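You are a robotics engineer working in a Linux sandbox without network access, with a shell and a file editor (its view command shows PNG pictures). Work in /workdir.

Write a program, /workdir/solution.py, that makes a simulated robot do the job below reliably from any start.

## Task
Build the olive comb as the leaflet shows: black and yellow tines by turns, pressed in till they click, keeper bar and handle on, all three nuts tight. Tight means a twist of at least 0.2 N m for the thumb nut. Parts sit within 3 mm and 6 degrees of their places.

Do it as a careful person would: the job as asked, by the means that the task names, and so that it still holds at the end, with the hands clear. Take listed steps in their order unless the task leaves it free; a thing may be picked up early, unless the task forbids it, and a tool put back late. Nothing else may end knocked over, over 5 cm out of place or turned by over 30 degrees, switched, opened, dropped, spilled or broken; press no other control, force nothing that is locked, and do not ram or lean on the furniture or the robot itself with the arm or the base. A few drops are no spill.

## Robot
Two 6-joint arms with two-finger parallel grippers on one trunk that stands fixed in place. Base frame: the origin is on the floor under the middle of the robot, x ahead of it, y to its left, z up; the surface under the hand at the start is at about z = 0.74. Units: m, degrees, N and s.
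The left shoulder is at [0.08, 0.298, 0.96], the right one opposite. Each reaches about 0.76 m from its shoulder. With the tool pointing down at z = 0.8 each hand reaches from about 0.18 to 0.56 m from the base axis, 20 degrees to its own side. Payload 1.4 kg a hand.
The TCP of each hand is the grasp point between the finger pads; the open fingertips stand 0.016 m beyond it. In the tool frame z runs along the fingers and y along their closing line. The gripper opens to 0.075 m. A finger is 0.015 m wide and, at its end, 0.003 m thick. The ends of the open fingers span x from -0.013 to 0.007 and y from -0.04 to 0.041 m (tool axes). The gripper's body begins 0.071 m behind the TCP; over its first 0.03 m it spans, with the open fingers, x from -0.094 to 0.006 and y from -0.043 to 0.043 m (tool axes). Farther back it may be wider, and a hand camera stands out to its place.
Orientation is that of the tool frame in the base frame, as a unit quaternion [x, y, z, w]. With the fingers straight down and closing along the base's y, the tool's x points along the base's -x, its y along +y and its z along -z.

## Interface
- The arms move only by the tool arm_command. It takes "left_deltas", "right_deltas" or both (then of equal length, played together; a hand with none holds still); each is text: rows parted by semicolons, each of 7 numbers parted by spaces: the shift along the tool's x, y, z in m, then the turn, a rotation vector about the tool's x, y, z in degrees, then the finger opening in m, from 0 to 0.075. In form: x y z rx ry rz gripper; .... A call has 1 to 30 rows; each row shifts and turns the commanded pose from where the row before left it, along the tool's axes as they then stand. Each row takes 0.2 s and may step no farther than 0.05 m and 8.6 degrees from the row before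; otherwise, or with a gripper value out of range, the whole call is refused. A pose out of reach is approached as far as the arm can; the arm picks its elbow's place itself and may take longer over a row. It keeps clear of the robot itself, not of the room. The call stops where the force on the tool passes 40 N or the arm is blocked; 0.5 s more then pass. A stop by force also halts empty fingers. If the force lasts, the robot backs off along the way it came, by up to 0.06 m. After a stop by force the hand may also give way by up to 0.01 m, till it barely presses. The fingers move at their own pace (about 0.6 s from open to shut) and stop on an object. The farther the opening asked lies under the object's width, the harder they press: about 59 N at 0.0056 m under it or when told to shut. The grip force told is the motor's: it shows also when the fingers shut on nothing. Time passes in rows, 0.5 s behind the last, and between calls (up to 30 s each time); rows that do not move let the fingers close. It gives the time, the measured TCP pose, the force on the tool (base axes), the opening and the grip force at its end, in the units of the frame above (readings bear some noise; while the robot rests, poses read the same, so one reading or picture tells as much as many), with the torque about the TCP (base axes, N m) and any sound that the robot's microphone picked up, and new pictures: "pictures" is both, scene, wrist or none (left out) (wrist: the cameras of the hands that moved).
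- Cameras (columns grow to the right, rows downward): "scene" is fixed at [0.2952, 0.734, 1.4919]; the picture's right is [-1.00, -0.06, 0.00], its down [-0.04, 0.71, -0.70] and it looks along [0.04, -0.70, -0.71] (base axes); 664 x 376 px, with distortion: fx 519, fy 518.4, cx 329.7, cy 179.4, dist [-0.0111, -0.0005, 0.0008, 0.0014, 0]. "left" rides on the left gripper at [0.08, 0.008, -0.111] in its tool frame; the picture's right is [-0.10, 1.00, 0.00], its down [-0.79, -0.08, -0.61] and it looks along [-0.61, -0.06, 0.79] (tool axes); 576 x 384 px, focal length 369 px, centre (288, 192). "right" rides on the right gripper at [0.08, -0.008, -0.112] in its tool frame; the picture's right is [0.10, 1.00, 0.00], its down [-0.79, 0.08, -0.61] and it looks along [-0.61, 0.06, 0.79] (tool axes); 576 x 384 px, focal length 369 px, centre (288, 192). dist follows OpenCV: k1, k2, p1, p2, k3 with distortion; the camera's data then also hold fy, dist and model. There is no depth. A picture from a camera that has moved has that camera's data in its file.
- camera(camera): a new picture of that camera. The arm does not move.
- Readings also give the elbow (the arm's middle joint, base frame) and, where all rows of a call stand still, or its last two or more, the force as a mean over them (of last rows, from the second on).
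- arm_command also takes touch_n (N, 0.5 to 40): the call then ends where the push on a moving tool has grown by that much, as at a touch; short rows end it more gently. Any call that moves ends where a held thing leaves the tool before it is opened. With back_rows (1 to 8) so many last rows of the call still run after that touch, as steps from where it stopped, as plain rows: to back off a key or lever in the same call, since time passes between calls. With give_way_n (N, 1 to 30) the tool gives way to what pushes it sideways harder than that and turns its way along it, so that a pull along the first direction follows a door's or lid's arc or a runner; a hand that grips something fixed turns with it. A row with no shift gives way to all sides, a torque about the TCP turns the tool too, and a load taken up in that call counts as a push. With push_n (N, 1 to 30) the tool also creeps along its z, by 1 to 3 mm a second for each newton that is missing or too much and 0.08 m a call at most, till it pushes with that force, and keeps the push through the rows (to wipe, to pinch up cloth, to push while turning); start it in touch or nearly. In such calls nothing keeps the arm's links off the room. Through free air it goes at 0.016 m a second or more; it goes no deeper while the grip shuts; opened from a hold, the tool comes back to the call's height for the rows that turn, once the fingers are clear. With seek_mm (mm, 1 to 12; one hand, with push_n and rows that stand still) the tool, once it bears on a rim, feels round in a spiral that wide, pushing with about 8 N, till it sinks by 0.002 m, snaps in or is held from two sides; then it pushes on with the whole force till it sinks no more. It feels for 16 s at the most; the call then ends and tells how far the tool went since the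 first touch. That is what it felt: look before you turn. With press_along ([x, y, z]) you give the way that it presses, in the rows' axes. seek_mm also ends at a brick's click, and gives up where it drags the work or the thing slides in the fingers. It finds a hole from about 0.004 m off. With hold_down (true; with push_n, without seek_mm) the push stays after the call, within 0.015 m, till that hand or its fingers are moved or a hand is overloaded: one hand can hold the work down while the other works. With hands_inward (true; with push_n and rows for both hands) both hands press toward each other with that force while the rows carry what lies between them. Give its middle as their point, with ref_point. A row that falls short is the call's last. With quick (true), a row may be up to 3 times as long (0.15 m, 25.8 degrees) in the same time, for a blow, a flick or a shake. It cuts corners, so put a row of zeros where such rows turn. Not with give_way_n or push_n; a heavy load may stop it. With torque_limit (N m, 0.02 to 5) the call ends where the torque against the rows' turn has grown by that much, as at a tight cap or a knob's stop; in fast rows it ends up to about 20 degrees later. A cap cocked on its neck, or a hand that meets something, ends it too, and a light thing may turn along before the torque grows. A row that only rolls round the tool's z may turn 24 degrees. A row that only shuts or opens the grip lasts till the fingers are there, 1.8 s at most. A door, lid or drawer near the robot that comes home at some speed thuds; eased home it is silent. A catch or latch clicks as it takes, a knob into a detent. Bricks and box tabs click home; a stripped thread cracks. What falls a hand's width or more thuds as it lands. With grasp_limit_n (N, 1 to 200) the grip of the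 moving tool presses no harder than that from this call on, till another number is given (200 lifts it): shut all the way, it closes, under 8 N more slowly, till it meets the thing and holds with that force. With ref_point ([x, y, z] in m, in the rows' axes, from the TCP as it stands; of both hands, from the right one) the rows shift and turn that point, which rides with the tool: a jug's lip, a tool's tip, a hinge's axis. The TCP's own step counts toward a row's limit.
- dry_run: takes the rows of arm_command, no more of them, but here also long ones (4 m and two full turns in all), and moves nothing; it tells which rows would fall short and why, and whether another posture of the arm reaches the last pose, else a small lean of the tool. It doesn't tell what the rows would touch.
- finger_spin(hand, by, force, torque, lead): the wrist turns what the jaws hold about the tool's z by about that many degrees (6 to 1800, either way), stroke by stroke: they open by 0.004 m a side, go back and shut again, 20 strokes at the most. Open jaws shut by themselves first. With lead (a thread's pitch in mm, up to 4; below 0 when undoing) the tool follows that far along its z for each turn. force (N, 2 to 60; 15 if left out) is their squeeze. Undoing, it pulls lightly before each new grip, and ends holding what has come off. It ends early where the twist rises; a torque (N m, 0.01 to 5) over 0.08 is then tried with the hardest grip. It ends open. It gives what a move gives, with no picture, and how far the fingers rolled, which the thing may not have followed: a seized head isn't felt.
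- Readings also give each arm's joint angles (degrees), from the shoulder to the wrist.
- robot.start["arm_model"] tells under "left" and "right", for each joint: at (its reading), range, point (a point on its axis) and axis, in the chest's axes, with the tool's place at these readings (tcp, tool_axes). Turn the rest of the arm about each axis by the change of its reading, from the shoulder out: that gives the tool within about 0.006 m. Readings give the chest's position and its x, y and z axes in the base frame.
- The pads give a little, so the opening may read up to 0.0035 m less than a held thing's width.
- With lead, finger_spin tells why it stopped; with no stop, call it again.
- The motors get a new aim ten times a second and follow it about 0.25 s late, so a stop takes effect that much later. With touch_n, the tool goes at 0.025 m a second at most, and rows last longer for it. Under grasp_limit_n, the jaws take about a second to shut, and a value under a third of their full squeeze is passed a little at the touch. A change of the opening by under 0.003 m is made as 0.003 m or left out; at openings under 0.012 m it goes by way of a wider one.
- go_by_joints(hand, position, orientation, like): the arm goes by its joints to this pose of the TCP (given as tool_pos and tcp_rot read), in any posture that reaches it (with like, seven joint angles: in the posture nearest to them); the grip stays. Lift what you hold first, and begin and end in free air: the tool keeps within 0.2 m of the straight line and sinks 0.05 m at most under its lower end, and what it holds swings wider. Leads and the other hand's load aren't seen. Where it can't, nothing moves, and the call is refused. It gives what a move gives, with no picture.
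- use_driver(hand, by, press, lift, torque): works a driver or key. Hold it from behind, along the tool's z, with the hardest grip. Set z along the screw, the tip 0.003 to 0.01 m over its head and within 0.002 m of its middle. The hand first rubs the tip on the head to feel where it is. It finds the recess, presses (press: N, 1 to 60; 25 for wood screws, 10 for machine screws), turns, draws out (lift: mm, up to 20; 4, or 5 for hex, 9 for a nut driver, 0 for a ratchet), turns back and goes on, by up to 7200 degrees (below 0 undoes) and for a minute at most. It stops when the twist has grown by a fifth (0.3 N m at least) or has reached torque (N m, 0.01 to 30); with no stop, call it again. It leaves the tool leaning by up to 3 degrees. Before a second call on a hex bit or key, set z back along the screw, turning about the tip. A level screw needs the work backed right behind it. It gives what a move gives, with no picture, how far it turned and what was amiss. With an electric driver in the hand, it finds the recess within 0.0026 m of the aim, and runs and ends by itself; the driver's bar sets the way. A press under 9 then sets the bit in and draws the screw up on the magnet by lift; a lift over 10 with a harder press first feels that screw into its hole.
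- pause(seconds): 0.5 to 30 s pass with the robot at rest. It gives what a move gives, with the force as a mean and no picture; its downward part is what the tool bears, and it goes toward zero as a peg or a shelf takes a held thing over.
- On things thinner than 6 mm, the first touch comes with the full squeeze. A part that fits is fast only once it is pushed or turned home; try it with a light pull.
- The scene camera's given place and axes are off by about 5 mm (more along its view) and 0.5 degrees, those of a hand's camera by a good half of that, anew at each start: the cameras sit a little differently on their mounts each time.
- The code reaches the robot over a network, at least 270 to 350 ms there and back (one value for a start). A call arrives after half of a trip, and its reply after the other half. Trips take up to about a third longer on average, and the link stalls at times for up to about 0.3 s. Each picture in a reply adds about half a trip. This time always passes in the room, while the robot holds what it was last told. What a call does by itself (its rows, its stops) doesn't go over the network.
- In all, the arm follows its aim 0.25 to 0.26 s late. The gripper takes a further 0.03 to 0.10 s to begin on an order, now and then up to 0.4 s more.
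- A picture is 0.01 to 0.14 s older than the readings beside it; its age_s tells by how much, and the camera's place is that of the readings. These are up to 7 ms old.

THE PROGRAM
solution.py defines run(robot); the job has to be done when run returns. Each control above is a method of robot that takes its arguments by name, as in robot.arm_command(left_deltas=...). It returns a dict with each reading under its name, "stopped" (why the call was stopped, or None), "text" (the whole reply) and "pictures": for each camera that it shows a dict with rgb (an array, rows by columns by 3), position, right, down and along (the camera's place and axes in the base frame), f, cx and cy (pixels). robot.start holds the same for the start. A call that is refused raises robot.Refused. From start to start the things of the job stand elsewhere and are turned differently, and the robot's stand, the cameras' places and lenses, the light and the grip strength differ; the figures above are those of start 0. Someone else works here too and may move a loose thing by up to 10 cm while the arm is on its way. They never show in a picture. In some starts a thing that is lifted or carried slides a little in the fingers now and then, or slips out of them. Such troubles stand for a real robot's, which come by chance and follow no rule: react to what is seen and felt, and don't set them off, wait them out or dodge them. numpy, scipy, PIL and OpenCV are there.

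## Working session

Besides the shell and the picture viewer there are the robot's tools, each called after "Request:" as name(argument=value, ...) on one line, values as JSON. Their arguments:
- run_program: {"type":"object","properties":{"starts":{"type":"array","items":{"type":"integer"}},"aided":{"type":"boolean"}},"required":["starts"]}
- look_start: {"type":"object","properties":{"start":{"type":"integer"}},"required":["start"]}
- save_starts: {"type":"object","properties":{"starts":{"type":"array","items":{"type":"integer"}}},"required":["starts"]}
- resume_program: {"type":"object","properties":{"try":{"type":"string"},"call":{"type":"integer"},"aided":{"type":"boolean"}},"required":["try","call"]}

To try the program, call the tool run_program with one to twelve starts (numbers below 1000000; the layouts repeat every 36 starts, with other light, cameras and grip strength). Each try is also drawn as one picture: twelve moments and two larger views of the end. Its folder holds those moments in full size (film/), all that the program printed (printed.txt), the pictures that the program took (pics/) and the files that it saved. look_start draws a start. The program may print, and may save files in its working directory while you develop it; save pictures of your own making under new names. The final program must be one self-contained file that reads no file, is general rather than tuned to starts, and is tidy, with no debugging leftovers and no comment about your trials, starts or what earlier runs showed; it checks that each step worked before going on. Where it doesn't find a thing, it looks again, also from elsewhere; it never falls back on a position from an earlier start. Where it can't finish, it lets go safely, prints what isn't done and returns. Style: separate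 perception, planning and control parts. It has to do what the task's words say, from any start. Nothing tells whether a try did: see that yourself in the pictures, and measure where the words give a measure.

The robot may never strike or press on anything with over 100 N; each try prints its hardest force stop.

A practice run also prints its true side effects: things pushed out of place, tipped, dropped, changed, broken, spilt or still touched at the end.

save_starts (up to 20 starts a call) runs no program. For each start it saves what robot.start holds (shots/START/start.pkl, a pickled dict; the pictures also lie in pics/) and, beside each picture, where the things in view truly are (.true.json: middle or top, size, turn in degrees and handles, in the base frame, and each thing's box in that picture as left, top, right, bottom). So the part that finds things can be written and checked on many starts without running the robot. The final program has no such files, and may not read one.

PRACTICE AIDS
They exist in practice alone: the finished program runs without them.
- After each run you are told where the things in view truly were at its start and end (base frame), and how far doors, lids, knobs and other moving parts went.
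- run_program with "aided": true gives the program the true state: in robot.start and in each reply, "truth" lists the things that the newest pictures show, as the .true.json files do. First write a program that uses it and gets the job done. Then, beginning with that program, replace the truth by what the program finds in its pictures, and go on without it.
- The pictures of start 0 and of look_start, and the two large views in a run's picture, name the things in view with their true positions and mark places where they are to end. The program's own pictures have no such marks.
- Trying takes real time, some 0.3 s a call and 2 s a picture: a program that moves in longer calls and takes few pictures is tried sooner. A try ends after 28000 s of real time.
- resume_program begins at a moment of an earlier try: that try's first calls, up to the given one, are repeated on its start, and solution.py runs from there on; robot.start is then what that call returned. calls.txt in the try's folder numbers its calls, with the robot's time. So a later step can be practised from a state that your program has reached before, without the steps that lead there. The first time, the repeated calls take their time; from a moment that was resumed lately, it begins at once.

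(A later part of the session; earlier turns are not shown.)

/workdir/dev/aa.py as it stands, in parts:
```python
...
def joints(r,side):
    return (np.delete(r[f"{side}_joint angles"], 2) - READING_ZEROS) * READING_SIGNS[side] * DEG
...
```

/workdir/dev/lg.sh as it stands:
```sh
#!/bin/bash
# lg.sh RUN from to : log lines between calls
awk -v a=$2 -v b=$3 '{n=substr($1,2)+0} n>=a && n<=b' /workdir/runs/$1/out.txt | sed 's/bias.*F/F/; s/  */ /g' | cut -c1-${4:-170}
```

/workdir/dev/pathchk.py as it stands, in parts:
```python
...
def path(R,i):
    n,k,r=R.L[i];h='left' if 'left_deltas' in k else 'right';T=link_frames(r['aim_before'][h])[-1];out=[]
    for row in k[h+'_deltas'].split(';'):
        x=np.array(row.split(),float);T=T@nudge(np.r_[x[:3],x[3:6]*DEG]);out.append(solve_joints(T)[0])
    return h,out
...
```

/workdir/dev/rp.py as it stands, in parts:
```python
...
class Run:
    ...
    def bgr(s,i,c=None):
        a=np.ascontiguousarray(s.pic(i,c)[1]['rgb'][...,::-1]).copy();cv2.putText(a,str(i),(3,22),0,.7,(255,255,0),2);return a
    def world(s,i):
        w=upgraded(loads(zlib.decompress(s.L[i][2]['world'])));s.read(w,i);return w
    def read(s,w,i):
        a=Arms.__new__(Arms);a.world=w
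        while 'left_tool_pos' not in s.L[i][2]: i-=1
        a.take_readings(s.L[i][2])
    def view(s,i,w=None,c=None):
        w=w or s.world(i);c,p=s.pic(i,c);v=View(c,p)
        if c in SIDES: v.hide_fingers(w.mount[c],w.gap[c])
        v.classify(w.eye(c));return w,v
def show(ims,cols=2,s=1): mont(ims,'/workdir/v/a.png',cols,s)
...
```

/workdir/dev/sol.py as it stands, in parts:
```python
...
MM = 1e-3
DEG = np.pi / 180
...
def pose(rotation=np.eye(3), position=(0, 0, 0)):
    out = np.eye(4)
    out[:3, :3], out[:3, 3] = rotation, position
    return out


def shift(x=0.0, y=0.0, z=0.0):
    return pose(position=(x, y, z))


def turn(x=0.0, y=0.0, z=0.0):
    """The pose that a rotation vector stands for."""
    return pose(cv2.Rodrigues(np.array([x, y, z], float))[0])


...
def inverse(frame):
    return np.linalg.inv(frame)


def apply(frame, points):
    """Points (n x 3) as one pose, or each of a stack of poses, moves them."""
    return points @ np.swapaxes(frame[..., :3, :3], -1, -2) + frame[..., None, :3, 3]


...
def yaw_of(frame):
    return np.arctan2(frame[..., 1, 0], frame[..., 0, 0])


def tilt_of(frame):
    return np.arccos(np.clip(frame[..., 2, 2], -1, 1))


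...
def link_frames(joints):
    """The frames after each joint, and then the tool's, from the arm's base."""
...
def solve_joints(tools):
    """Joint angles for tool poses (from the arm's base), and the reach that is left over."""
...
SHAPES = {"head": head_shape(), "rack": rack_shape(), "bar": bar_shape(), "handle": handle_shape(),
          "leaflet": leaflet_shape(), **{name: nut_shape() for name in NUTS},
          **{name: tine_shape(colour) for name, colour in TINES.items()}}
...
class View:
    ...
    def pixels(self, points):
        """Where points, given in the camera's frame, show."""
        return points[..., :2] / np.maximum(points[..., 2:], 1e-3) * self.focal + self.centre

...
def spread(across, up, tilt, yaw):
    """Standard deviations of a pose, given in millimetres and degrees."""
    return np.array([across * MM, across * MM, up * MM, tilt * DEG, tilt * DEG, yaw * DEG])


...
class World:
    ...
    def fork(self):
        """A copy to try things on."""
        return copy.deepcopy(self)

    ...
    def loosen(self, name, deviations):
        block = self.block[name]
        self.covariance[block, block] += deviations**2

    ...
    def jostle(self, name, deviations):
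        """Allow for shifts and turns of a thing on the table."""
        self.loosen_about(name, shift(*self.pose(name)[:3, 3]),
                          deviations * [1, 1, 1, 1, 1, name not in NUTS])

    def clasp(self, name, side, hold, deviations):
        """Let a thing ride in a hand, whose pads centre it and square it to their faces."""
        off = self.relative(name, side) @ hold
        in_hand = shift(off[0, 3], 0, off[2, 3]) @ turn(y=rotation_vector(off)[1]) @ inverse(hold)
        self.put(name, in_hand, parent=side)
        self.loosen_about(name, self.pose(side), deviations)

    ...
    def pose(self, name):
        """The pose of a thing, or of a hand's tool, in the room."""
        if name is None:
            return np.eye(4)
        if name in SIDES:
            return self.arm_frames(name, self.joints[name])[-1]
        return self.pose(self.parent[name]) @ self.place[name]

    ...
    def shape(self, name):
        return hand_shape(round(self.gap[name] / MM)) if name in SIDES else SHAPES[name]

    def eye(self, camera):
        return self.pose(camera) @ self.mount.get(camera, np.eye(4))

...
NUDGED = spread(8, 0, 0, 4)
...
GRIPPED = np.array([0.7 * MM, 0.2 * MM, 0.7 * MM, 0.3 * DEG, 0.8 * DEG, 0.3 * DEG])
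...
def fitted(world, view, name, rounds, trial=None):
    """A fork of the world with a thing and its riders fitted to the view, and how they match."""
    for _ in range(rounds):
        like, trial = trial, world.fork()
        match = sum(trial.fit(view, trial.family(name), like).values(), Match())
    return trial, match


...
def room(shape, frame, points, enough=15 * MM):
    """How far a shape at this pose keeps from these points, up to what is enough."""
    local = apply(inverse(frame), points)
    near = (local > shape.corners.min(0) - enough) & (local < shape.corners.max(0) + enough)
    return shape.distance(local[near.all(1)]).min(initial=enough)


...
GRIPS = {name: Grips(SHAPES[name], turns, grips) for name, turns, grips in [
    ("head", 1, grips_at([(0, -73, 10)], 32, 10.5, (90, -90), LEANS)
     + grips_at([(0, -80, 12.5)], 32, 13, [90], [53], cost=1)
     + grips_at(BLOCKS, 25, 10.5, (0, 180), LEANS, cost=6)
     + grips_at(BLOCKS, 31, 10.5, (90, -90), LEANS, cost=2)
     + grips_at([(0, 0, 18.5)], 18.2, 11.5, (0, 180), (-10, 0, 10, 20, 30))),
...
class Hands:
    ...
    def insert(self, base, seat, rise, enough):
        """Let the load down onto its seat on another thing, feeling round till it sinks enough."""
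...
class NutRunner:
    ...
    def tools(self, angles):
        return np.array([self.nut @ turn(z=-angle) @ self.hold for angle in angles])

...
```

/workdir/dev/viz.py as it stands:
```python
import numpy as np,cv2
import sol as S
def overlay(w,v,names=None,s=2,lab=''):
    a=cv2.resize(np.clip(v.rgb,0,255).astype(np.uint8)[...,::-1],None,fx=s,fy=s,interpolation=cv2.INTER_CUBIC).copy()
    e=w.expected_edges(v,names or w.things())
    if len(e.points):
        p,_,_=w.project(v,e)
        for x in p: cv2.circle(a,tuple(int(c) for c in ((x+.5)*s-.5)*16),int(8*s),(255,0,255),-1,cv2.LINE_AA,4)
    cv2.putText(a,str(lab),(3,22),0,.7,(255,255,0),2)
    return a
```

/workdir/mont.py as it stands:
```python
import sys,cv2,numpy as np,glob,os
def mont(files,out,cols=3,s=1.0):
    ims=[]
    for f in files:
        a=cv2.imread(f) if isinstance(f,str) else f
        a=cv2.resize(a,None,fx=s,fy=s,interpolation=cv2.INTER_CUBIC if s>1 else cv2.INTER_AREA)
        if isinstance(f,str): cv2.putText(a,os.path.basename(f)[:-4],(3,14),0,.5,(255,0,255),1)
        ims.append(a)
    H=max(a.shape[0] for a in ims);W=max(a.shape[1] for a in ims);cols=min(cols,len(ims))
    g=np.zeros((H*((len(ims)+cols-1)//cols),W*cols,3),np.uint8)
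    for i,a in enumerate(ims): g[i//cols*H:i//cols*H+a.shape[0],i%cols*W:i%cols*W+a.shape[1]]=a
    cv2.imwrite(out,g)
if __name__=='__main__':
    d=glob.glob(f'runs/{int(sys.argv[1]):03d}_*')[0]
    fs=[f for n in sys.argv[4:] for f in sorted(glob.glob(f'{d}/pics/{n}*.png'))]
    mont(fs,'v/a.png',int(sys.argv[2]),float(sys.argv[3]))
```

View /workdir/v/a.png

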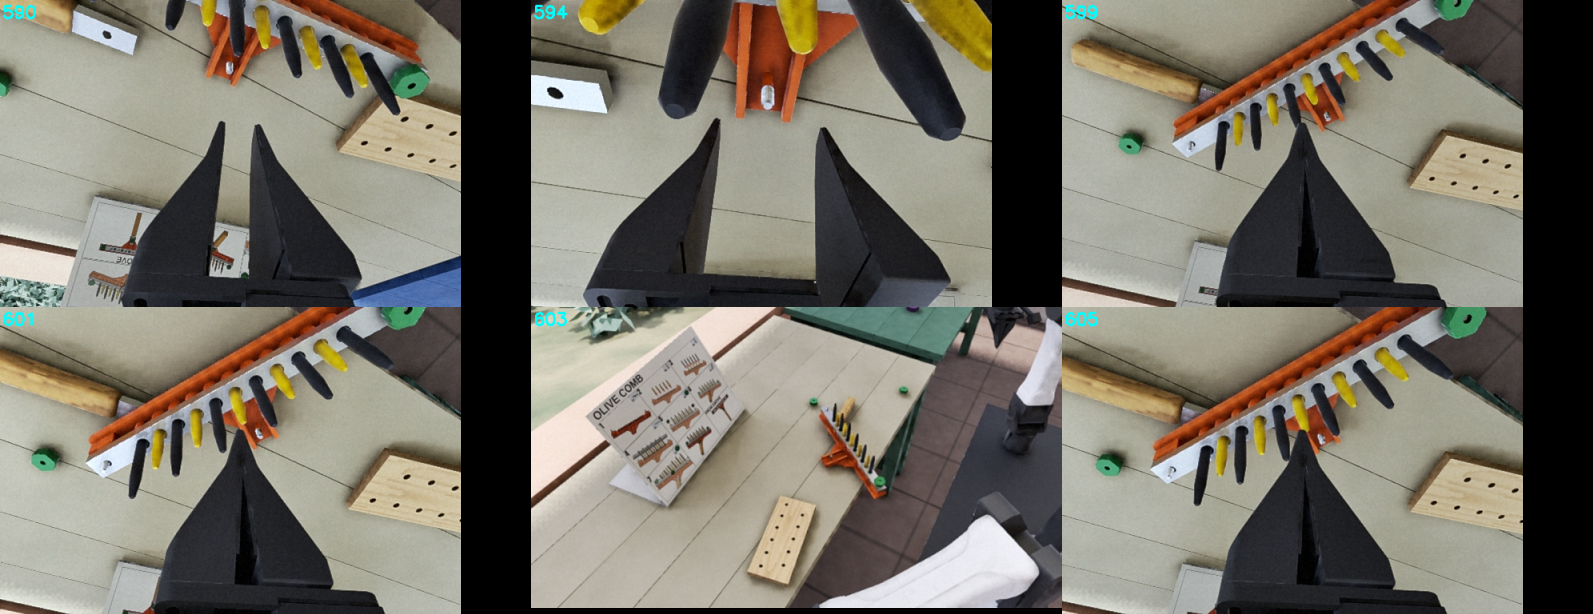

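```bash
cd /workdir && export OMP_NUM_THREADS=1; sh dev/lg.sh 046_start735 586 622 150 | grep -v stretch; echo ...; sh dev/lg.sh 046_start735 768 800 150 | grep -v stretch; python - <<'E'
import sys; sys.path.insert(0,'dev')
from rp import *
R=Run('046_start735');last=None
for i in range(586,900):
    t=[(t['centre'],t['yaw'],t['tilt']) for t in R.L[i][2].get('truth') or [] if 'nut' in t['name']]
    if t!=last and R.L[i][2].get('pictures'): print(i,t);last=t
E
```

```text
[586 1372] track right head True 352/388 [ 1.3 0.9 -0. ] [-0. 0. -1.1] arm [ 0.2 -0.9 0.1]
[586 1372] HEIGHT nut 3 0.67 42/43 [([0.376, -0.139, 0.789], 84.0, 0)]
[586 1372] < sits True
[586 1372] SNAP nut 1
[586 1372] PLAN (3 ((head (0.411 0.036 -140)))) cpu 9.83
[586 1372] > move head (0.411 0.036 -140)
[586 1372] > review left [0.41 0.04 0.74]
[587 1388] travel r [ 200. -500. 1000.] lean 0 miss [ 4.2 -3.3 -0.9] F [2.0, -2.0, 1.1] gap 36.4
[588 1392] travel l [383. 62. 936.] lean 0 miss [ 2.5 1.3 -2.8] F [-1.6, 1.9, -0.1] gap 13.9
[589 1392] track left handle None 18/18 [ 0. -0. 0.] [-0. 0. -0.] arm [0. 0. 0.]
[589 1392] track left nut 1 None 0/0 0/0 [ 0. -0. 0.] [-0. 0. -0.] arm [0. 0. 0.]
[589 1392] track left nut 2 True 13/13 [-0.2 0.4 -0. ] [ 0. 0. -0.] arm [-0. -0.1 0.1]
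[589 1392] > take head (0 4 0)
[590 1398] travel l [328. 39. 820.] lean 30 miss [-2. 1.5 -0.5] F [0.6, 0.2, 1.5] gap 13.9
[591 1398] track left head True 639/761 634/762 [-0.1 -0. -0. ] [ 0. -0. 0.] arm [-0.3 -0.2 0.5]
[592 1402] travel l [360. 25. 793.] lean 30 miss [-1.8 0.6 0.5] F [-2.8, 0.8, 3.3] gap 47.9
[593 1402] track left head True 667/779 [ 0. 0. -0.] [ 0. -0. 0.] arm [-0.1 0.1 -0.1]
[594 1406] travel l [360. 25. 759.] lean 30 miss [-1. 0.4 -0.2] F [0.3, -0.3, 0.7] gap 47.9
[595 1407] > set_down (0.411 0.036 -140)
[596 1413] travel l [360. 97. 764.] lean 30 miss [-6.8 5.4 -2.9] F [-1.5, 0.9, 2.6] gap 32.0
[597 1415] glide l [360. 97. 758.] lean 30 miss [ 1.6 -1.2 0.8] F [-1.9, 2.0, 1.6] gap 32.0
[597 1415] > let_go None (0.411 0.036 -140)
[598 1416] > find_again head left
[599 1420] travel l [338. 96. 949.] lean 12 miss [ 4.7 -4. 1.3] F [-1.4, 2.8, -1.9] gap 40.8
[600 1420] recognise left head True 626/698 626/698 535/690 406/696 [ 0.7 1.7 -0. ] [ 0. 0. -0.3] arm [-0. 0.1 0.5]
[600 1420] > take nut 1 (0 2 22)
[601 1430] travel l [306. 130. 830.] lean 10 miss [ 2.1 -3. 1.8] F [-0.6, 0.5, 1.5] gap 40.8
[602 1430] track left nut 1 None 15/47 20/47 [ 0. -0. 0.] [-0. 0. 0.] arm [0. 0. 0.]
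[602 1430] > find_again nut 1 left
[603 1434] travel l [281. 154. 964.] lean 0 miss [ 0.4 0.2 -3.7] F [0.5, -0.8, 0.1] gap 40.8
[604 1434] recognise left nut 1 True 17/28 17/28 [ 1. -1.3 0. ] [0. 0. 0.] arm [-0. 0. -0.]
[605 1439] travel l [318. 122. 793.] lean 10 miss [3.1 1.3 3.1] F [-0.5, 0.8, 0.9] gap 43.9
[606 1439] track left nut 1 False 15/56 15/56 [0. 0. 0.] [ 0. 0. -0.] arm [0. 0. 0.]
[606 1439] TROUBLE the nut 1 is not where it was ['fit', 'take', 'reach_for', 'glance']
[606 1439] SNAP trouble606
[606 1439] > find_again nut 1
[607 1444] travel l [282. 153. 964.] lean 0 miss [ 1.7 -2.5 -2.4] F [-0.3, -0.4, -1.3] gap 43.9
[608 1444] recognise left nut 1 False 15/28 14/28 [0. 0. 0.] [ 0. 0. -0.] arm [0. 0. 0.]
[608 1444] track left nut 1 None 13/28 14/28 [0. 0. 0.] [ 0. 0. -0.] arm [0. 0. 0.]
[608 1444] > find nut 1 (v) None
[609 1447] travel l [292. 144. 927.] lean 0 miss [-1.8 0.4 2.3] F [0.1, -0.1, 1.1] gap 43.9
[610 1447] recognise left nut 1 False 18/31 18/31 [0. 0. 0.] [ 0. 0. -0.] arm [0. 0. 0.]
[611 1452] travel l [ 200. 500. 1000.] lean 0 miss [-0.5 -1.5 0.8] F [5.0, 4.0, 3.4] gap 43.9
[612 1456] travel r [ 288. -117. 927.] lean 0 miss [-3.5 -5.9 0.8] F [-1.0, -2.2, -0.2] gap 36.4
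[613 1456] recognise right nut 1 False 0/31 [0. 0. 0.] [ 0. 0. -0.] arm [0. 0. 0.]
[614 1461] travel r [ 200. -500. 1000.] lean 0 miss [ 4.6 -1.2 0.3] F [0.8, 0.7, -1.0] gap 36.4
[616 1466] travel r [270. -61. 927.] lean 0 miss [ 0.1 -2.9 0.5] F [0.2, 0.1, -0.4] gap 36.4
[617 1466] recognise right nut 1 False 0/23 [0. 0. 0.] [ 0. 0. -0.] arm [0. 0. 0.]
[618 1472] travel r [ 200. -500. 1000.] lean 0 miss [ 2.3 -1.2 -1. ] F [4.7, -5.6, 3.2] gap 36.4
[619 1476] travel l [280. 143. 927.] lean 0 miss [ 1.4 0.3 -1.4] F [0.1, 0.6, 1.0] gap 43.9
[620 1476] recognise left nut 1 False 17/31 17/31 [0. 0. 0.] [ 0. 0. -0.] arm [0. 0. 0.]
[621 1482] travel l [ 200. 500. 1000.] lean 0 miss [ 1.8 -2.1 2.2] F [-0.3, -0.4, -1.4] gap 43.9
[622 1485] travel r [ 386. -468. 983.] lean 12 miss [-1.6 -0.7 2.4] F [-2.7, 1.1, -0.5] gap 36.4
...
[768 1842] recognise left nut 1 False 0/0 0/0 [0. 0. 0.] [-0. 0. 0.] arm [0. 0. 0.]
[769 1848] travel l [ 200. 500. 1000.] lean 0 miss [-2.9 -2.3 2.8] F [1.5, 0.9, 0.9] gap 43.9
[770 1852] travel r [ 505. -356. 915.] lean 36 miss [ 0.7 -4.6 1.6] F [0.5, 0.1, 1.0] gap 36.4
[772 1857] travel r [ 190. -514. 983.] lean 12 miss [ 0.6 -0.5 -2.7] F [1.1, -1.2, -0.2] gap 36.4
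[773 1857] TROUBLE the nut 1 is not where it was ['fit', 'take', 'reach_for', 'make_sure', 'find_again', 'find']
[773 1857] SNAP trouble773
[773 1857] > find_again nut 1
[774 1861] travel l [282. 152. 964.] lean 0 miss [ 0.8 -2.6 -2.5] F [-0.3, 0.5, 0.3] gap 43.9
[775 1861] recognise left nut 1 True 17/28 17/28 [-0.2 -1.3 0. ] [-0. -0. 0.] arm [ 0. 0. -0.]
[775 1861] PLAN (3 ()) cpu 9.08
[775 1861] > take nut 1 (0 1 3)
[776 1877] travel l [319. 120. 831.] lean 0 miss [ 0.3 -0.4 0.7] F [0.5, -0.2, 1.8] gap 43.9
[777 1877] track left nut 1 True 33/46 36/46 [-0.9 1.6 0. ] [-0. -0. -0.] arm [ 0.2 -0.7 -0. ]
[778 1880] travel l [318. 121. 792.] lean 0 miss [-1.1 1.2 -0.2] F [4.0, -3.0, -0.7] gap 43.9
[779 1880] track left nut 1 True 36/56 39/56 [0.1 0.5 0. ] [-0. -0. 0.] arm [-0.2 -0.5 -0.2]
[780 1883] travel l [318. 122. 761.] lean 0 miss [ 0.3 -0.2 0.7] F [0.1, -1.0, 0.9] gap 43.9
[781 1885] > insert head (-0.143 0.000 0) 0.0130 0.0100
[782 1891] travel l [521. 126. 874.] lean 0 miss [-1.1 0.7 0.5] F [3.3, -0.5, -0.4] gap 27.5
[783 1891] track left nut 1 True 32/47 32/48 [ 0.4 -0. 0.2] [-0. -0.1 0. ] arm [0. 0. 0.]
[783 1891] track left head True 115/144 119/144 [-0.1 0.2 0. ] [ 0. 0. -0.] arm [-0.6 0.2 -1.2]
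[784 1896] travel l [521. 125. 819.] lean 0 miss [ 0.5 -0.4 -2.1] F [9.1, -2.8, 0.0] gap 27.5
[785 1896] track left nut 1 True 32/47 31/47 [ 0.1 -0. 0. ] [-0. -0. 0.] arm [0. 0. 0.]
[785 1896] track left head True 199/244 195/242 [ 0.3 0.2 -0. ] [-0. -0. -0.1] arm [0.3 0.6 0.3]
[786 1898] glide l [521. 125. 819.] lean 0 miss [ 0.8 1. -0.3] F [2.9, -0.8, -1.4] gap 27.2
[787 1900] glide l [521. 125. 819.] lean 0 miss [-0.6 1.1 -0. ] F [4.5, -1.2, -0.7] gap 27.2
[788 1901] glide l [521. 125. 819.] lean 0 miss [-0.6 0.9 -0.6] F [-12.8, 4.1, 0.0] gap 27.2
[789 1902] glide l [521. 125. 819.] lean 0 miss [-0.3 0.7 -0.1] F [-1.3, 0.8, -0.4] gap 27.2
[790 1904] glide l [521. 125. 800.] lean 0 miss [ 1.5 -0.7 13.7] F [-5.3, 2.4, 6.3] gap 27.2
[791 1906] glide l [521. 125. 819.] lean 0 miss [-0.2 -0.3 -1.3] F [-8.4, 3.5, -0.3] gap 27.2
[792 1906] track left nut 1 True 31/46 31/47 [ 0.1 -0. -0. ] [-0. 0. 0.] arm [0. 0. 0.]
[792 1906] track left head True 192/244 192/244 [ 0.4 0. -0. ] [-0. -0. -0.1] arm [0.2 0.2 0.2]
[793 1910] glide l [521. 124. 800.] lean 0 miss [ 1.9 -0.6 14.2] F [3.6, 0.4, 5.3] gap 27.2
[794 1912] glide l [521. 124. 819.] lean 0 miss [-1. 0.3 0.5] F [3.1, -0.7, -1.2] gap 27.2
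[795 1912] track left nut 1 True 31/46 32/47 [ 0. -0. -0.] [-0. 0. 0.] arm [0. 0. 0.]
[795 1912] track left head True 192/241 190/241 [-0.3 0. 0. ] [-0. 0. -0.1] arm [-0.1 -0. -0.3]
[796 1915] glide l [522. 124. 819.] lean 0 miss [ 0.8 -0.1 1.1] F [-2.6, 2.1, 0.0] gap 27.2
[797 1916] glide l [522. 124. 819.] lean 0 miss [ 2.3 -0.7 3.4] F [12.1, -4.2, -0.6] gap 27.2
[798 1917] glide l [522. 124. 819.] lean 0 miss [ 0.5 -0.2 -1.6] F [0.7, 0.5, 0.7] gap 27.2
[799 1919] glide l [522. 124. 819.] lean 0 miss [ 1. -0.9 2.5] F [4.8, -0.3, 0.5] gap 27.2
[800 1920] glide l [522. 124. 819.] lean 0 miss [-0.1 -1. 1.1] F [10.0, -2.2, 0.4] gap 27.2
586 [([0.447, -0.481, 0.748], 85.0, 0), ([0.376, -0.139, 0.789], 84.0, 0)]
600 [([0.447, -0.481, 0.748], 85.0, 0), ([0.302, -0.058, 0.789], 57.0, 0)]
852 [([0.447, -0.481, 0.748], 85.0, 0), ([0.303, -0.058, 0.789], 57.0, 0)]
891 [([0.447, -0.481, 0.748], 85.0, 0), ([0.381, -0.14, 0.789], 88.0, 0)]
```

```bash
cd /workdir && export OMP_NUM_THREADS=1; grep -n "nut 1" runs/046_start735/out.txt | awk -F'[][ ]' '$2<586' | cut -c1-150 | head -40; python - <<'E'
import sys; sys.path.insert(0,'dev')
from rp import *
R=Run('046_start735');ims=[]
for i in (602,606,777,779,783,785,792,862,868,874,878,884):
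    while i not in R.P: i+=1
    w,v=R.view(i);p=v.pixels(apply(inverse(w.eye(v.camera)),w.pose('nut 1')[None,:3,3]))[0].astype(int).clip(50,[526,334]);a=cv2.resize(R.bgr(i)[p[1]-50:p[1]+50,p[0]-50:p[0]+50],None,fx=2.6,fy=2.6,interpolation=cv2.INTER_CUBIC);cv2.putText(a,str(i),(3,22),0,.7,(255,255,0),2);ims.append(a)
show(ims,6)
E
```

```text
11:[13 31] > find nut 1 (v v v) right
13:[15 34]   recognise right nut 1 True 31/31 31/31 [ 408.2 -382.2  740. ] [-0. -0.  0.] arm [-1.2  0.1  0.3]
59:[52 132]   PLAN (16 ((nut 1 (0.316 0.121 0)) (nut 2 (0.441 -0.479 0)) (head (0.431 -0.004 -109)))) cpu 13.74
60:[52 132] > move nut 1 (0.316 0.121 0)
65:[54 151]   track right nut 1 None 0/0 0/0 [-0.  0.  0.] [ 0. -0. -0.] arm [0. 0. 0.]
68:[54 151] > take nut 1 (1 3 23)
70:[56 157]   track right nut 1 True 44/46 [0.2 0.5 0. ] [ 0. -0.  0.] arm [-1.5  0.6 -0.4]
72:[58 160]   track right nut 1 True 55/57 [ 0.1 -0.1  0. ] [-0.  0.  0.] arm [ 0.   0.1 -0.1]
78:[64 176] > find_again nut 1 right
80:[66 180]   recognise right nut 1 True 28/28 28/28 [1.8 1.8 0. ] [ 0. -0. -0.] arm [-0.1 -0.1 -0.1]
86:[68 186]   track right nut 1 None 0/0 0/0 [0. 0. 0.] [ 0.  0. -0.] arm [0. 0. 0.]
109:[83 226]   track left nut 1 None 0/0 0/0 [ 0. -0.  0.] [-0.  0. -0.] arm [0. 0. 0.]
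```

View /workdir/v/a.png

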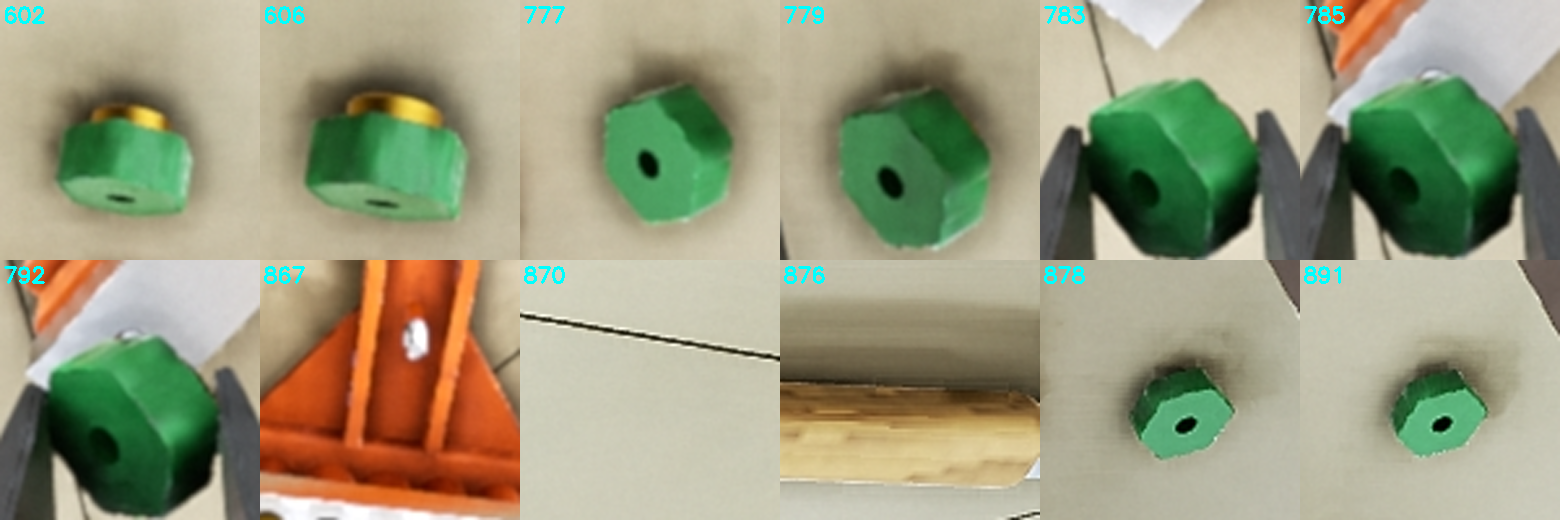

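```bash
cd /workdir && export OMP_NUM_THREADS=1; sh dev/lg.sh 046_start735 82 96 150 | grep -v track; python - <<'E'
import sys; sys.path.insert(0,'dev')
from rp import *
R=Run('046_start735');ims=[]
for i in [i for i in R.P if 64<i<603]:
    w=R.world(i);c,pp=list(R.L[i][2]['pictures'].items())[0];q=apply(inverse(w.eye(c)),w.pose('nut 1')[None,:3,3])[0];p=(q[:2]/q[2]*pp['f']+[pp['cx'],pp['cy']]).astype(int)
    if q[2]>0 and (p>0).all() and (p<[576,384]).all():
        p=p.clip(50,[526,334]);a=cv2.resize(R.bgr(i)[p[1]-50:p[1]+50,p[0]-50:p[0]+50],None,fx=1.6,fy=1.6,interpolation=cv2.INTER_CUBIC);cv2.putText(a,str(i),(3,22),0,.7,(255,255,0),2);ims.append(a)
print(len(ims));show(ims[:9]+ims[9:][-9:],9)
E
```

```text
[82 226] travel l [373. 48. 924.] lean 12 miss [1.4 0.8 1.6] F [-0.2, 2.0, -0.2] gap 75.1
[83 226] > take head (0 18 0)
[85 235] travel l [550. 165. 838.] lean 19 miss [ 1.2 -1.4 -1.1] F [-3.3, 1.2, -0.1] gap 75.1
[87 238] travel l [557. 187. 793.] lean 20 miss [-2.8 1.4 -3.3] F [3.8, -0.9, 0.7] gap 41.1
[89 241] glide l [557. 187. 793.] lean 20 miss [ 0.8 -1.1 1.2] F [13.7, -3.5, -0.6] gap 41.1
[90 244] travel l [557. 187. 771.] lean 20 miss [-1.5 0.3 0.8] F [-2.4, 0.1, 0.9] gap 41.1
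[91 246] glide l [557. 187. 771.] lean 20 miss [ 1.3 1. -2.1] F [15.2, -4.5, -2.0] gap 41.1
[92 247] glide l [557. 187. 771.] lean 20 miss [0. 0.2 1.3] F [12.2, -3.2, -2.3] gap 41.1
[93 248] > set_down (0.431 -0.004 -109)
[95 262] travel l [ 383. -134. 777.] lean 20 miss [-3.7 1.3 -4.1] F [-2.7, 2.9, -0.6] gap 25.5
[96 264] glide l [ 383. -134. 771.] lean 20 miss [0.5 1.3 2.5] F [2.6, -3.9, -0.1] gap 25.5
[96 264] > let_go None (0.431 -0.004 -109)
10
```

View /workdir/v/a.png

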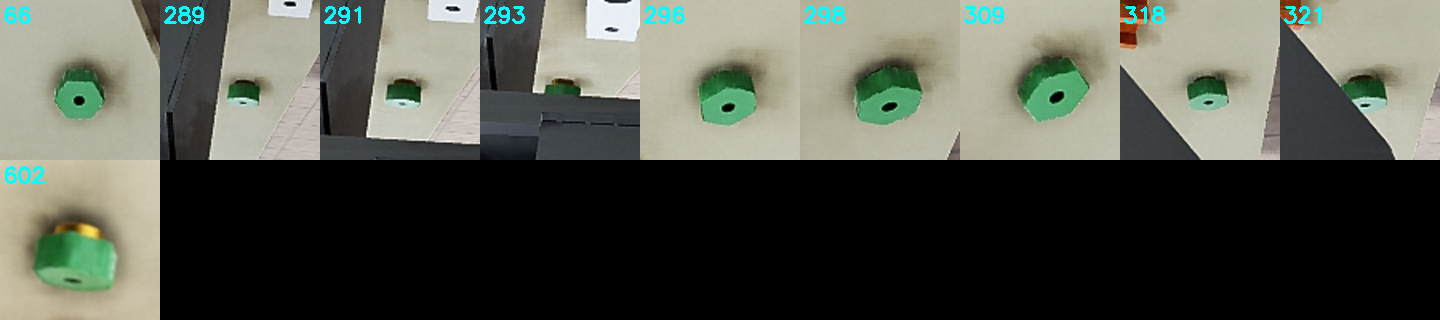

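```bash
cd /workdir && export OMP_NUM_THREADS=1; python - <<'E'
import sys; sys.path.insert(0,'dev')
from rp import *
R=Run('046_start735')
w=R.world(593);h='left';R.read(w,595);w.clasp('head',h,GRIPS['head'].tools[4,0],GRIPPED)
nut=apply(w.pose('nut 1'),SHAPES['nut 1'].cloud);print(w.pose('nut 1')[:3,3].round(4))
for i in (596,597,599,601):
    n,k,r=R.L[i];T=link_frames(r['aim_before'][h])[-1]
    if i==599: w=R.world(600)
    out=[]
    for row in k[h+'_deltas'].split(';'):
        v=np.array(row.split(),float);T=T@shift(*v[:3])@turn(*(v[3:6]*DEG));w.joints[h]=solve_joints(T)[0];t=w.pose(h)
        out.append('%d,%d,%d:%d/%d'%(*(t[:3,3]/MM),room(w.shape(h),t,nut,.09)/MM,room(SHAPES['head'],w.pose('head'),nut,.09)/MM))
    print(i,*out)
for i in (321,589,591,593,600,602): 
    w=R.world(i);print(i,w.pose('nut 1')[:3,3].round(4))
E
sh dev/lg.sh 046_start735 318 345 130 | grep -E "travel|POST"
```

```text
[0.32 0.12 0.74]
596 362,22,769:56/59 363,24,782:61/59 363,24,799:68/59 362,24,809:75/59 362,24,815:80/59 362,24,817:81/59 362,30,817:80/58 362,40,818:80/57 363,56,818:77/53 363,72,818:71/46 363,84,818:64/43 363,91,817:58/41 362,95,816:55/40 362,97,816:54/40 362,97,809:49/34 362,97,801:45/27 361,96,788:39/27 361,96,777:33/27 361,96,770:30/27 361,96,766:28/27 361,96,764:27/27
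597 364,94,765:30/31 366,92,764:32/34 368,91,763:33/36 369,90,762:34/37 369,90,762:34/38
599 375,86,773:45/26 375,87,787:52/26 375,87,808:63/26 375,88,831:76/26 374,88,855:88/26 374,88,874:90/26 374,88,886:90/26 374,88,892:90/26 374,88,895:90/26 371,87,896:90/26 368,87,905:90/26 362,87,919:90/26 355,88,934:90/26 349,89,944:90/26 346,90,950:90/26 345,91,952:90/26
601 343,96,946:90/26 335,104,930:90/26 324,115,910:90/26 316,123,898:90/26 311,127,891:90/26 310,128,889:90/26 309,129,883:90/26 309,129,876:90/26 309,128,864:89/26 309,128,851:76/26 309,128,841:66/26 309,128,835:60/26 309,128,831:56/26 309,128,830:55/26
321 [0.32 0.12 0.74]
589 [0.32 0.12 0.74]
591 [0.32 0.12 0.74]
593 [0.32 0.12 0.74]
600 [0.32 0.12 0.74]
602 [0.32 0.12 0.74]
[319 798] travel r [ 380. -136. 818.] lean 20 miss [-2.1 1.3 0.7] F [3.7, 1.1, -0.8] gap 26.2
[326 815] travel r [ 200. -500. 1000.] lean 0 miss [-0.2 -1. 0.4] F [-3.5, 6.3, -5.2] gap 36.0
[327 821] travel l [469. 123. 872.] lean 15 miss [ 1.6 -1. -0.7] F [-5.1, 3.8, 0.0] gap 19.0
[329 824] travel l [483. 134. 804.] lean 15 miss [-0.9 -0.4 1.4] F [-1.0, -0.1, 1.0] gap 42.8
[331 828] travel l [483. 134. 804.] lean 15 miss [0.5 0.8 0.2] F [-0.7, -0.2, 1.4] gap 42.8
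[334 838] travel r [ 392. -137. 862.] lean 10 miss [ 0.1 -1.3 -0.4] F [0.7, -0.3, 0.2] gap 36.0
[336 842] travel r [ 382. -134. 807.] lean 10 miss [-1. 0.1 -1.1] F [-0.5, 0.7, 0.7] gap 36.0
[336 842] POST left [-2.5 0.8 -4.3] [2.9, -1.1, 12.5] room 141
```

```bash
cd /workdir && export OMP_NUM_THREADS=1; python - <<'E'
import sys; sys.path.insert(0,'dev')
from rp import *
R=Run('046_start735')
for i in (66,289,291,296,298,309,318,321,602):
    w,v=R.view(i);l=w.fork();l.jostle('nut 1',NUDGED);t,m=fitted(l,v,'nut 1',3)
    l.loosen('nut 1',spread(0,2,20,0));t2,m2=fitted(l,v,'nut 1',5)
    print(i,m,((t.pose('nut 1')-w.pose('nut 1'))[:3,3]/MM).round(1),m2,round(tilt_of(t2.pose('nut 1'))/DEG))
w=R.world(88);h='left';R.read(w,93);w.clasp('head',h,GRIPS['head'].tools[18,0],GRIPPED)
nut=apply(w.pose('nut 1'),SHAPES['nut 1'].cloud);T=link_frames(R.L[94][2]['aim_before'][h])[-1]
for i in (94,95,96):
    n,k,r=R.L[i]
    out=[]
    for row in k[h+'_deltas'].split(';'):
        v=np.array(row.split(),float);T=T@shift(*v[:3])@turn(*(v[3:6]*DEG));w.joints[h]=solve_joints(T)[0];t=w.pose(h)
        out.append('%d,%d,%d,%d:%d'%(*(t[:3,3]/MM),yaw_of(w.pose('head'))/DEG,room(SHAPES['head'],w.pose('head'),nut,.09)/MM))
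    print(i,*out,[(t['centre'],t['yaw'],t['tilt']) for t in r['truth'] if 'head' in t['name']])
E
sh dev/lg.sh 046_start735 96 100 150
```

```text
66 Match(expected=28, shown=28) [1.2 1.2 0. ] Match(expected=28, shown=28) 1
289 Match(expected=17, shown=16) [-3.  -0.8 -0. ] Match(expected=17, shown=16) 5
291 Match(expected=19, shown=16) [-3.  -2.5 -0. ] Match(expected=19, shown=16) 2
296 Match(expected=30, shown=30) [-1.2  1.9  0. ] Match(expected=30, shown=30) 3
298 Match(expected=29, shown=29) [-0.8 -0.6  0. ] Match(expected=30, shown=30) 4
309 Match(expected=28, shown=28) [-1.8  0.2  0. ] Match(expected=28, shown=28) 2
318 Match(expected=21, shown=21) [-2.9  0.5  0. ] Match(expected=21, shown=21) 3
321 Match(expected=13, shown=13) [-0.6 -1.5  0. ] Match(expected=12, shown=12) 6
602 Match(expected=47, shown=20) [-2.8 -0.1  0. ] Match(expected=41, shown=34) 40
94 555,184,783,94:90 556,186,796,94:90 556,186,816,94:90 547,186,836,94:90 539,188,856,94:90 537,189,877,94:90 527,191,892,94:90 528,191,903,94:90 527,191,909,94:90 527,191,912,94:90 526,186,910,92:90 524,177,909,88:90 519,164,909,82:90 513,150,909,75:90 506,137,909,69:90 500,125,910,62:90 494,113,910,55:90 487,102,911,48:90 480,91,911,41:90 474,81,912,34:90 468,71,912,27:90 461,61,912,20:90 455,52,912,13:90 450,44,912,6:90 444,35,912,0:90 439,27,912,-8:90 434,18,912,-15:90 429,10,912,-22:90 424,2,913,-29:90 419,-6,913,-36:90 [([0.3, 0.044, 0.931], -36.0, 13)]
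95 415,-15,913,-44:90 411,-24,913,-51:90 407,-33,912,-58:90 402,-43,912,-64:90 398,-53,912,-71:90 393,-63,911,-78:90 389,-74,911,-85:90 384,-85,910,-92:90 378,-96,909,-98:90 374,-105,909,-104:90 370,-112,908,-107:90 369,-115,908,-109:90 367,-116,907,-110:90 369,-118,904,-110:90 372,-121,895,-110:90 375,-125,882,-110:90 377,-128,866,-110:75 378,-130,850,-110:60 382,-135,837,-110:57 383,-135,823,-110:57 383,-135,807,-110:57 382,-134,791,-110:56 382,-134,783,-110:56 382,-134,779,-110:56 382,-134,777,-110:56 [([0.397, 0.01, 0.768], -110.0, 1)]
96 384,-135,780,-110:57 388,-134,779,-110:58 388,-135,779,-110:59 389,-135,779,-110:59 [([0.4, 0.009, 0.767], -110.0, 0)]
[96 264] glide l [ 383. -134. 771.] lean 20 miss [0.5 1.3 2.5] F [2.6, -3.9, -0.1] gap 25.5
[96 264] > let_go None (0.431 -0.004 -109)
[97 265] > find_again head left
[98 271] travel l [361. 59. 949.] lean 12 miss [-0. -0.3 0.9] F [2.1, -2.7, 1.0] gap 33.7
[99 271] recognise left head True 419/507 420/507 420/507 277/483 [-3.9 -0.9 -0. ] [0. 0. 0.4] arm [ 0.1 -0.1 0.5]
[99 271] > take yellow tine 5 (0 2 6)
[100 278] travel l [375. 207. 864.] lean 22 miss [1.8 1.7 2.1] F [-0.3, 0.8, 1.3] gap 33.7
```

```bash
cd /workdir; ls; wc -l src/*; cat src/f_control.py
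```

```text
build.py
dev
k0.py
mont.py
pics
runs
shots
solution.py
src
src_v0
src_v1
src_v2
src_v3
src_v4
src_v5_holdpart
src_v6
src_v7
src_v8
start0
tab.py
v
   208 src/a_geometry.py
   297 src/b_shapes.py
   672 src/c_perception.py
   171 src/d_planning.py
   457 src/e_grips.py
   204 src/f_control.py
   579 src/g_job.py
  2588 total


# =============================================================================================
# Control
# =============================================================================================

STIFFNESS = np.array([80, 80, 80, 40, 10, 10.0])    # N m per radian that a joint is off its aim
FULL_GRIP = 200


class Lead:
    """Learns how far each joint's aim has to be ahead of the posture that is wanted: by a bias that
    wanders, and by the joint's friction, the way that it last moved."""

    def __init__(self):
        self.way = np.zeros(6)
        self.terms = np.tile([0.0, 1.0], (6, 1))
        self.covariance = np.tile(np.diag([0.5 * DEG, 0.5])**2, (6, 1, 1))

    def factors(self, joints):
        friction = np.array([0.12, 0.05 + 0.035 * abs(sag_loads(joints)[0]), 0.15, 0.1, 0.15, 0.2])
        return np.c_[np.ones(6), self.way * friction * DEG]

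    def aims(self, now, path):
        out = []
        for joints in path:
            moving = abs(joints - now) > 0.04 * DEG
            self.way = np.where(moving, np.sign(joints - now), self.way)
            now = np.where(moving, joints, now)
            out.append(joints + (self.terms * self.factors(joints)).sum(1))
        return out

    def doubt(self, angle):
        self.covariance[:, 0, 0] += angle**2

    def start_over(self):
        self.terms[:, 0] = 0
        self.doubt(0.5 * DEG)

    def learn(self, wanted, reached):
        factors = self.factors(wanted)
        shared = np.einsum("nij,nj->ni", self.covariance, factors)
        gain = shared / ((shared * factors).sum(1, keepdims=True) + (0.08 * DEG)**2)
        self.covariance -= gain[:, :, None] * shared[:, None]
        self.terms = np.clip(self.terms + gain * np.clip(wanted - reached, -DEG, DEG)[:, None],
                             [-3 * DEG, 0], [3 * DEG, 3])


def rows_through(aims, quick):
    """The shifts and turns that lead from aim to aim, none of them longer than a row may be."""
    rows = []
    for start, end in itertools.pairwise(link_frames(joints)[-1] for joints in aims):
        step = inverse(start) @ end
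        size = max(length(step[:3, 3]) / 0.049, length(rotation_vector(step)) / (8.55 * DEG))
        tools = between(start, end, np.linspace(0, 1, int(size / (3 if quick else 1)) + 2))
        steps = inverse(tools[:-1]) @ tools[1:]
        rows += list(np.c_[steps[:, :3, 3], rotation_vector(steps) / DEG])
    return rows


class Arms:
    """Turns joint paths into rows, and hands the readings on to the world."""

    def __init__(self, robot, world):
        self.robot, self.world = robot, world
        self.reply = None
        self.take_readings(robot.start)
        self.aim = dict(world.joints)
        self.lead = {side: Lead() for side in SIDES}
        self.opening = dict.fromkeys(SIDES, OPEN)
        self.clicks = 0

    def take_readings(self, reply):
        self.reply = reply
        for side in SIDES:
            angles = np.delete(reply[f"{side}_joint angles"], 2)
            coarse = link_frames((angles - READING_ZEROS) * READING_SIGNS[side] * DEG)[-1]
            rotation = Rotation.from_quat(reply[f"{side}_tcp_rot"]).as_matrix() + coarse[:3, :3]
            tool = from_axes(rotation.T, reply[f"{side}_tool_pos"])
            self.world.read_arm(side, solve_joints(inverse(ARM_BASE[side]) @ tool)[0],
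                                reply[f"{side}_finger_gap"])

    def view(self, camera, reply=None):
        view = View(camera, (reply or self.robot.camera(camera=camera))["pictures"][camera])
        if camera in SIDES:
            mount, load = self.world.mount[camera], self.world.held(camera)
            view.hide_fingers(mount, self.world.gap[camera])
            if load:
                view.cover(SHAPES[load], inverse(mount) @ self.world.place[load])
        view.classify(self.world.eye(camera))
        return view

    def play(self, side, aims, **options):
        """Send an arm through these aims. Tells whether nothing stopped it."""
        rows = rows_through([self.aim[side], *aims], options.get("quick"))
        for first in range(0, len(rows), 30):
            text = "; ".join(" ".join(f"{value:.6f}" for value in (*row, self.opening[side]))
                             for row in rows[first:first + 30])
            self.take_readings(self.robot.arm_command(**{f"{side}_deltas": text}, **options))
            self.clicks += any(sound in self.reply["text"] for sound in ("snap", "click"))
            if self.reply["stopped"] or "out of reach" in self.reply["text"]:
                for halted in SIDES if self.reply["stopped"] else [side]:
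                    self.aim[halted] = self.world.joints[halted]
                    self.lead[halted].start_over()
                self.mind_load(side)
                return False
        self.aim[side] = aims[-1]
        self.mind_load(side)
        return True

    def mind_load(self, side):
        name = self.world.held(side)
        if name and self.world.gap[side] < 0.5 * GRIPS[name].widths.min():
            x, y, _ = self.world.pose(name)[:3, 3]
            self.world.put(name, on_table(x, y, 0) @ LYING[name])
            raise Lost(name)

    def follow(self, side, path, free=True, **options):
        """Play a path. If it ends in free air, learn from the miss."""
        start, lead = self.world.joints[side], self.lead[side]
        lead.doubt((0.06 + 0.4 * length(path[-1] - start)) * DEG)
        arrived = self.play(side, lead.aims(start, path), **options)
        if arrived and free:
            lead.learn(path[-1], self.world.joints[side])
        return arrived

    def check(self, side, goal):
        lowest = apply(goal, self.world.shape(side).corners)[:, 2].min()
        if lowest < TABLE_Z - 6 * MM or not in_reach(self.world, side, goal, 0):
            raise Trouble(f"the {side} arm cannot go where it should")

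    def park(self, side):
        if length(self.world.pose(side)[:3, 3] - parking(side)[:3, 3]) > 60 * MM:
            self.travel(side, parking(side), alone=False)

    def park_idle(self):
        """Park the arms that hold nothing; one of them may have to make room for the other."""
        for side in itertools.filterfalse(self.world.held, 2 * SIDES):
            with contextlib.suppress(Trouble):
                self.park(side)

    def travel(self, side, goal, least=TRAVEL_Z, alone=True):
        """Go over the things to a pose, no lower than a height, with the other arm out of the way."""
        self.check(side, goal)
        if alone:
            self.park(OTHER[side])
        path = [self.world.joints[side]]
        for leg, stride in zip(travel_path(self.world, side, goal, least), (24, 38, 16)):
            if abs(leg[-1] - path[-1]).max() > 0.02 * DEG:
                path += list(paced(np.vstack([path[-1], leg]), stride * MM))
        if not self.follow(side, path[1:] or path):
            raise Trouble(f"the {side} arm was stopped on its way")

    def glide(self, side, goal, stride=8 * MM, **options):
        """Move the tool in a straight line."""
        self.check(side, goal)
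        path = straight_path(self.world, side, self.world.pose(side), goal)
        return self.follow(side, paced(np.vstack([self.world.joints[side], path]), stride), **options)

    def miss(self, side, goal, point=np.zeros(3)):
        """How far a point that rides with the tool is from where it would be at a goal."""
        return (apply(self.world.pose(side), point[None]) - apply(goal, point[None]))[0]

    def settle(self, side, goal, within, point=np.zeros(3)):
        """Bring the tool to a pose, till a point that rides with it is where it should be."""
        for _ in range(5):
            if length(self.miss(side, goal, point) * [1, 1, 0.4]) < within:
                break
            self.glide(side, goal)

    def touch_down(self, side):
        """Let the tool sink till it, or what it holds, meets something."""
        tool = self.world.pose(side)
        self.glide(side, shift(z=TABLE_Z + 22 * MM - tool[2, 3]) @ tool, free=False, touch_n=6)

    def set_fingers(self, side, opening, squeeze=FULL_GRIP):
        self.opening[side] = opening
        self.lead[side].doubt(0.2 * DEG)        # the load may change
        self.play(side, [self.aim[side]] * 2, grasp_limit_n=squeeze)

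    def leverage(self, side, joints, point):
        """How far the aim has to be ahead for each newton of a push down at a point."""
        twists, down = joint_twists(self.world.arm_frames(side, joints)), np.array([0, 0, -1.0])
        return twists.T @ np.r_[down, np.cross(point, down)] / STIFFNESS

    def press(self, side, point, force):
        """Push straight down at a point and ease off again."""
        ahead = force * self.leverage(side, self.world.joints[side], point)
        shares = (0.15, 0.3, 0.45, 0.6, 0.75, 0.9, 1, 1, 1, 0.75, 0.5, 0.25, 0.1, 0)
        self.play(side, [self.aim[side] + share * ahead for share in shares])

    def bear_down(self, side, tools, point, forces, **options):
        """Go through tool poses, and push down at a point with one force, or one for each."""
        path = self.world.joints_for(side, np.array(tools))[0]
        forces = np.broadcast_to(forces, len(path))
        aims = self.lead[side].aims(self.world.joints[side], path)
        return self.play(side, [aim + force * self.leverage(side, joints, point)
                                for aim, joints, force in zip(aims, path, forces)], **options)

    def twist(self, side, point):
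        """The torque (N m) that the hand puts on what it holds, clockwise round a point."""
        lever = self.world.pose(side)[:3, 3] - point
        return (self.reply[f"{side}_ft_torque"]
                + np.cross(lever, self.reply[f"{side}_contact_force"]))[2]
```

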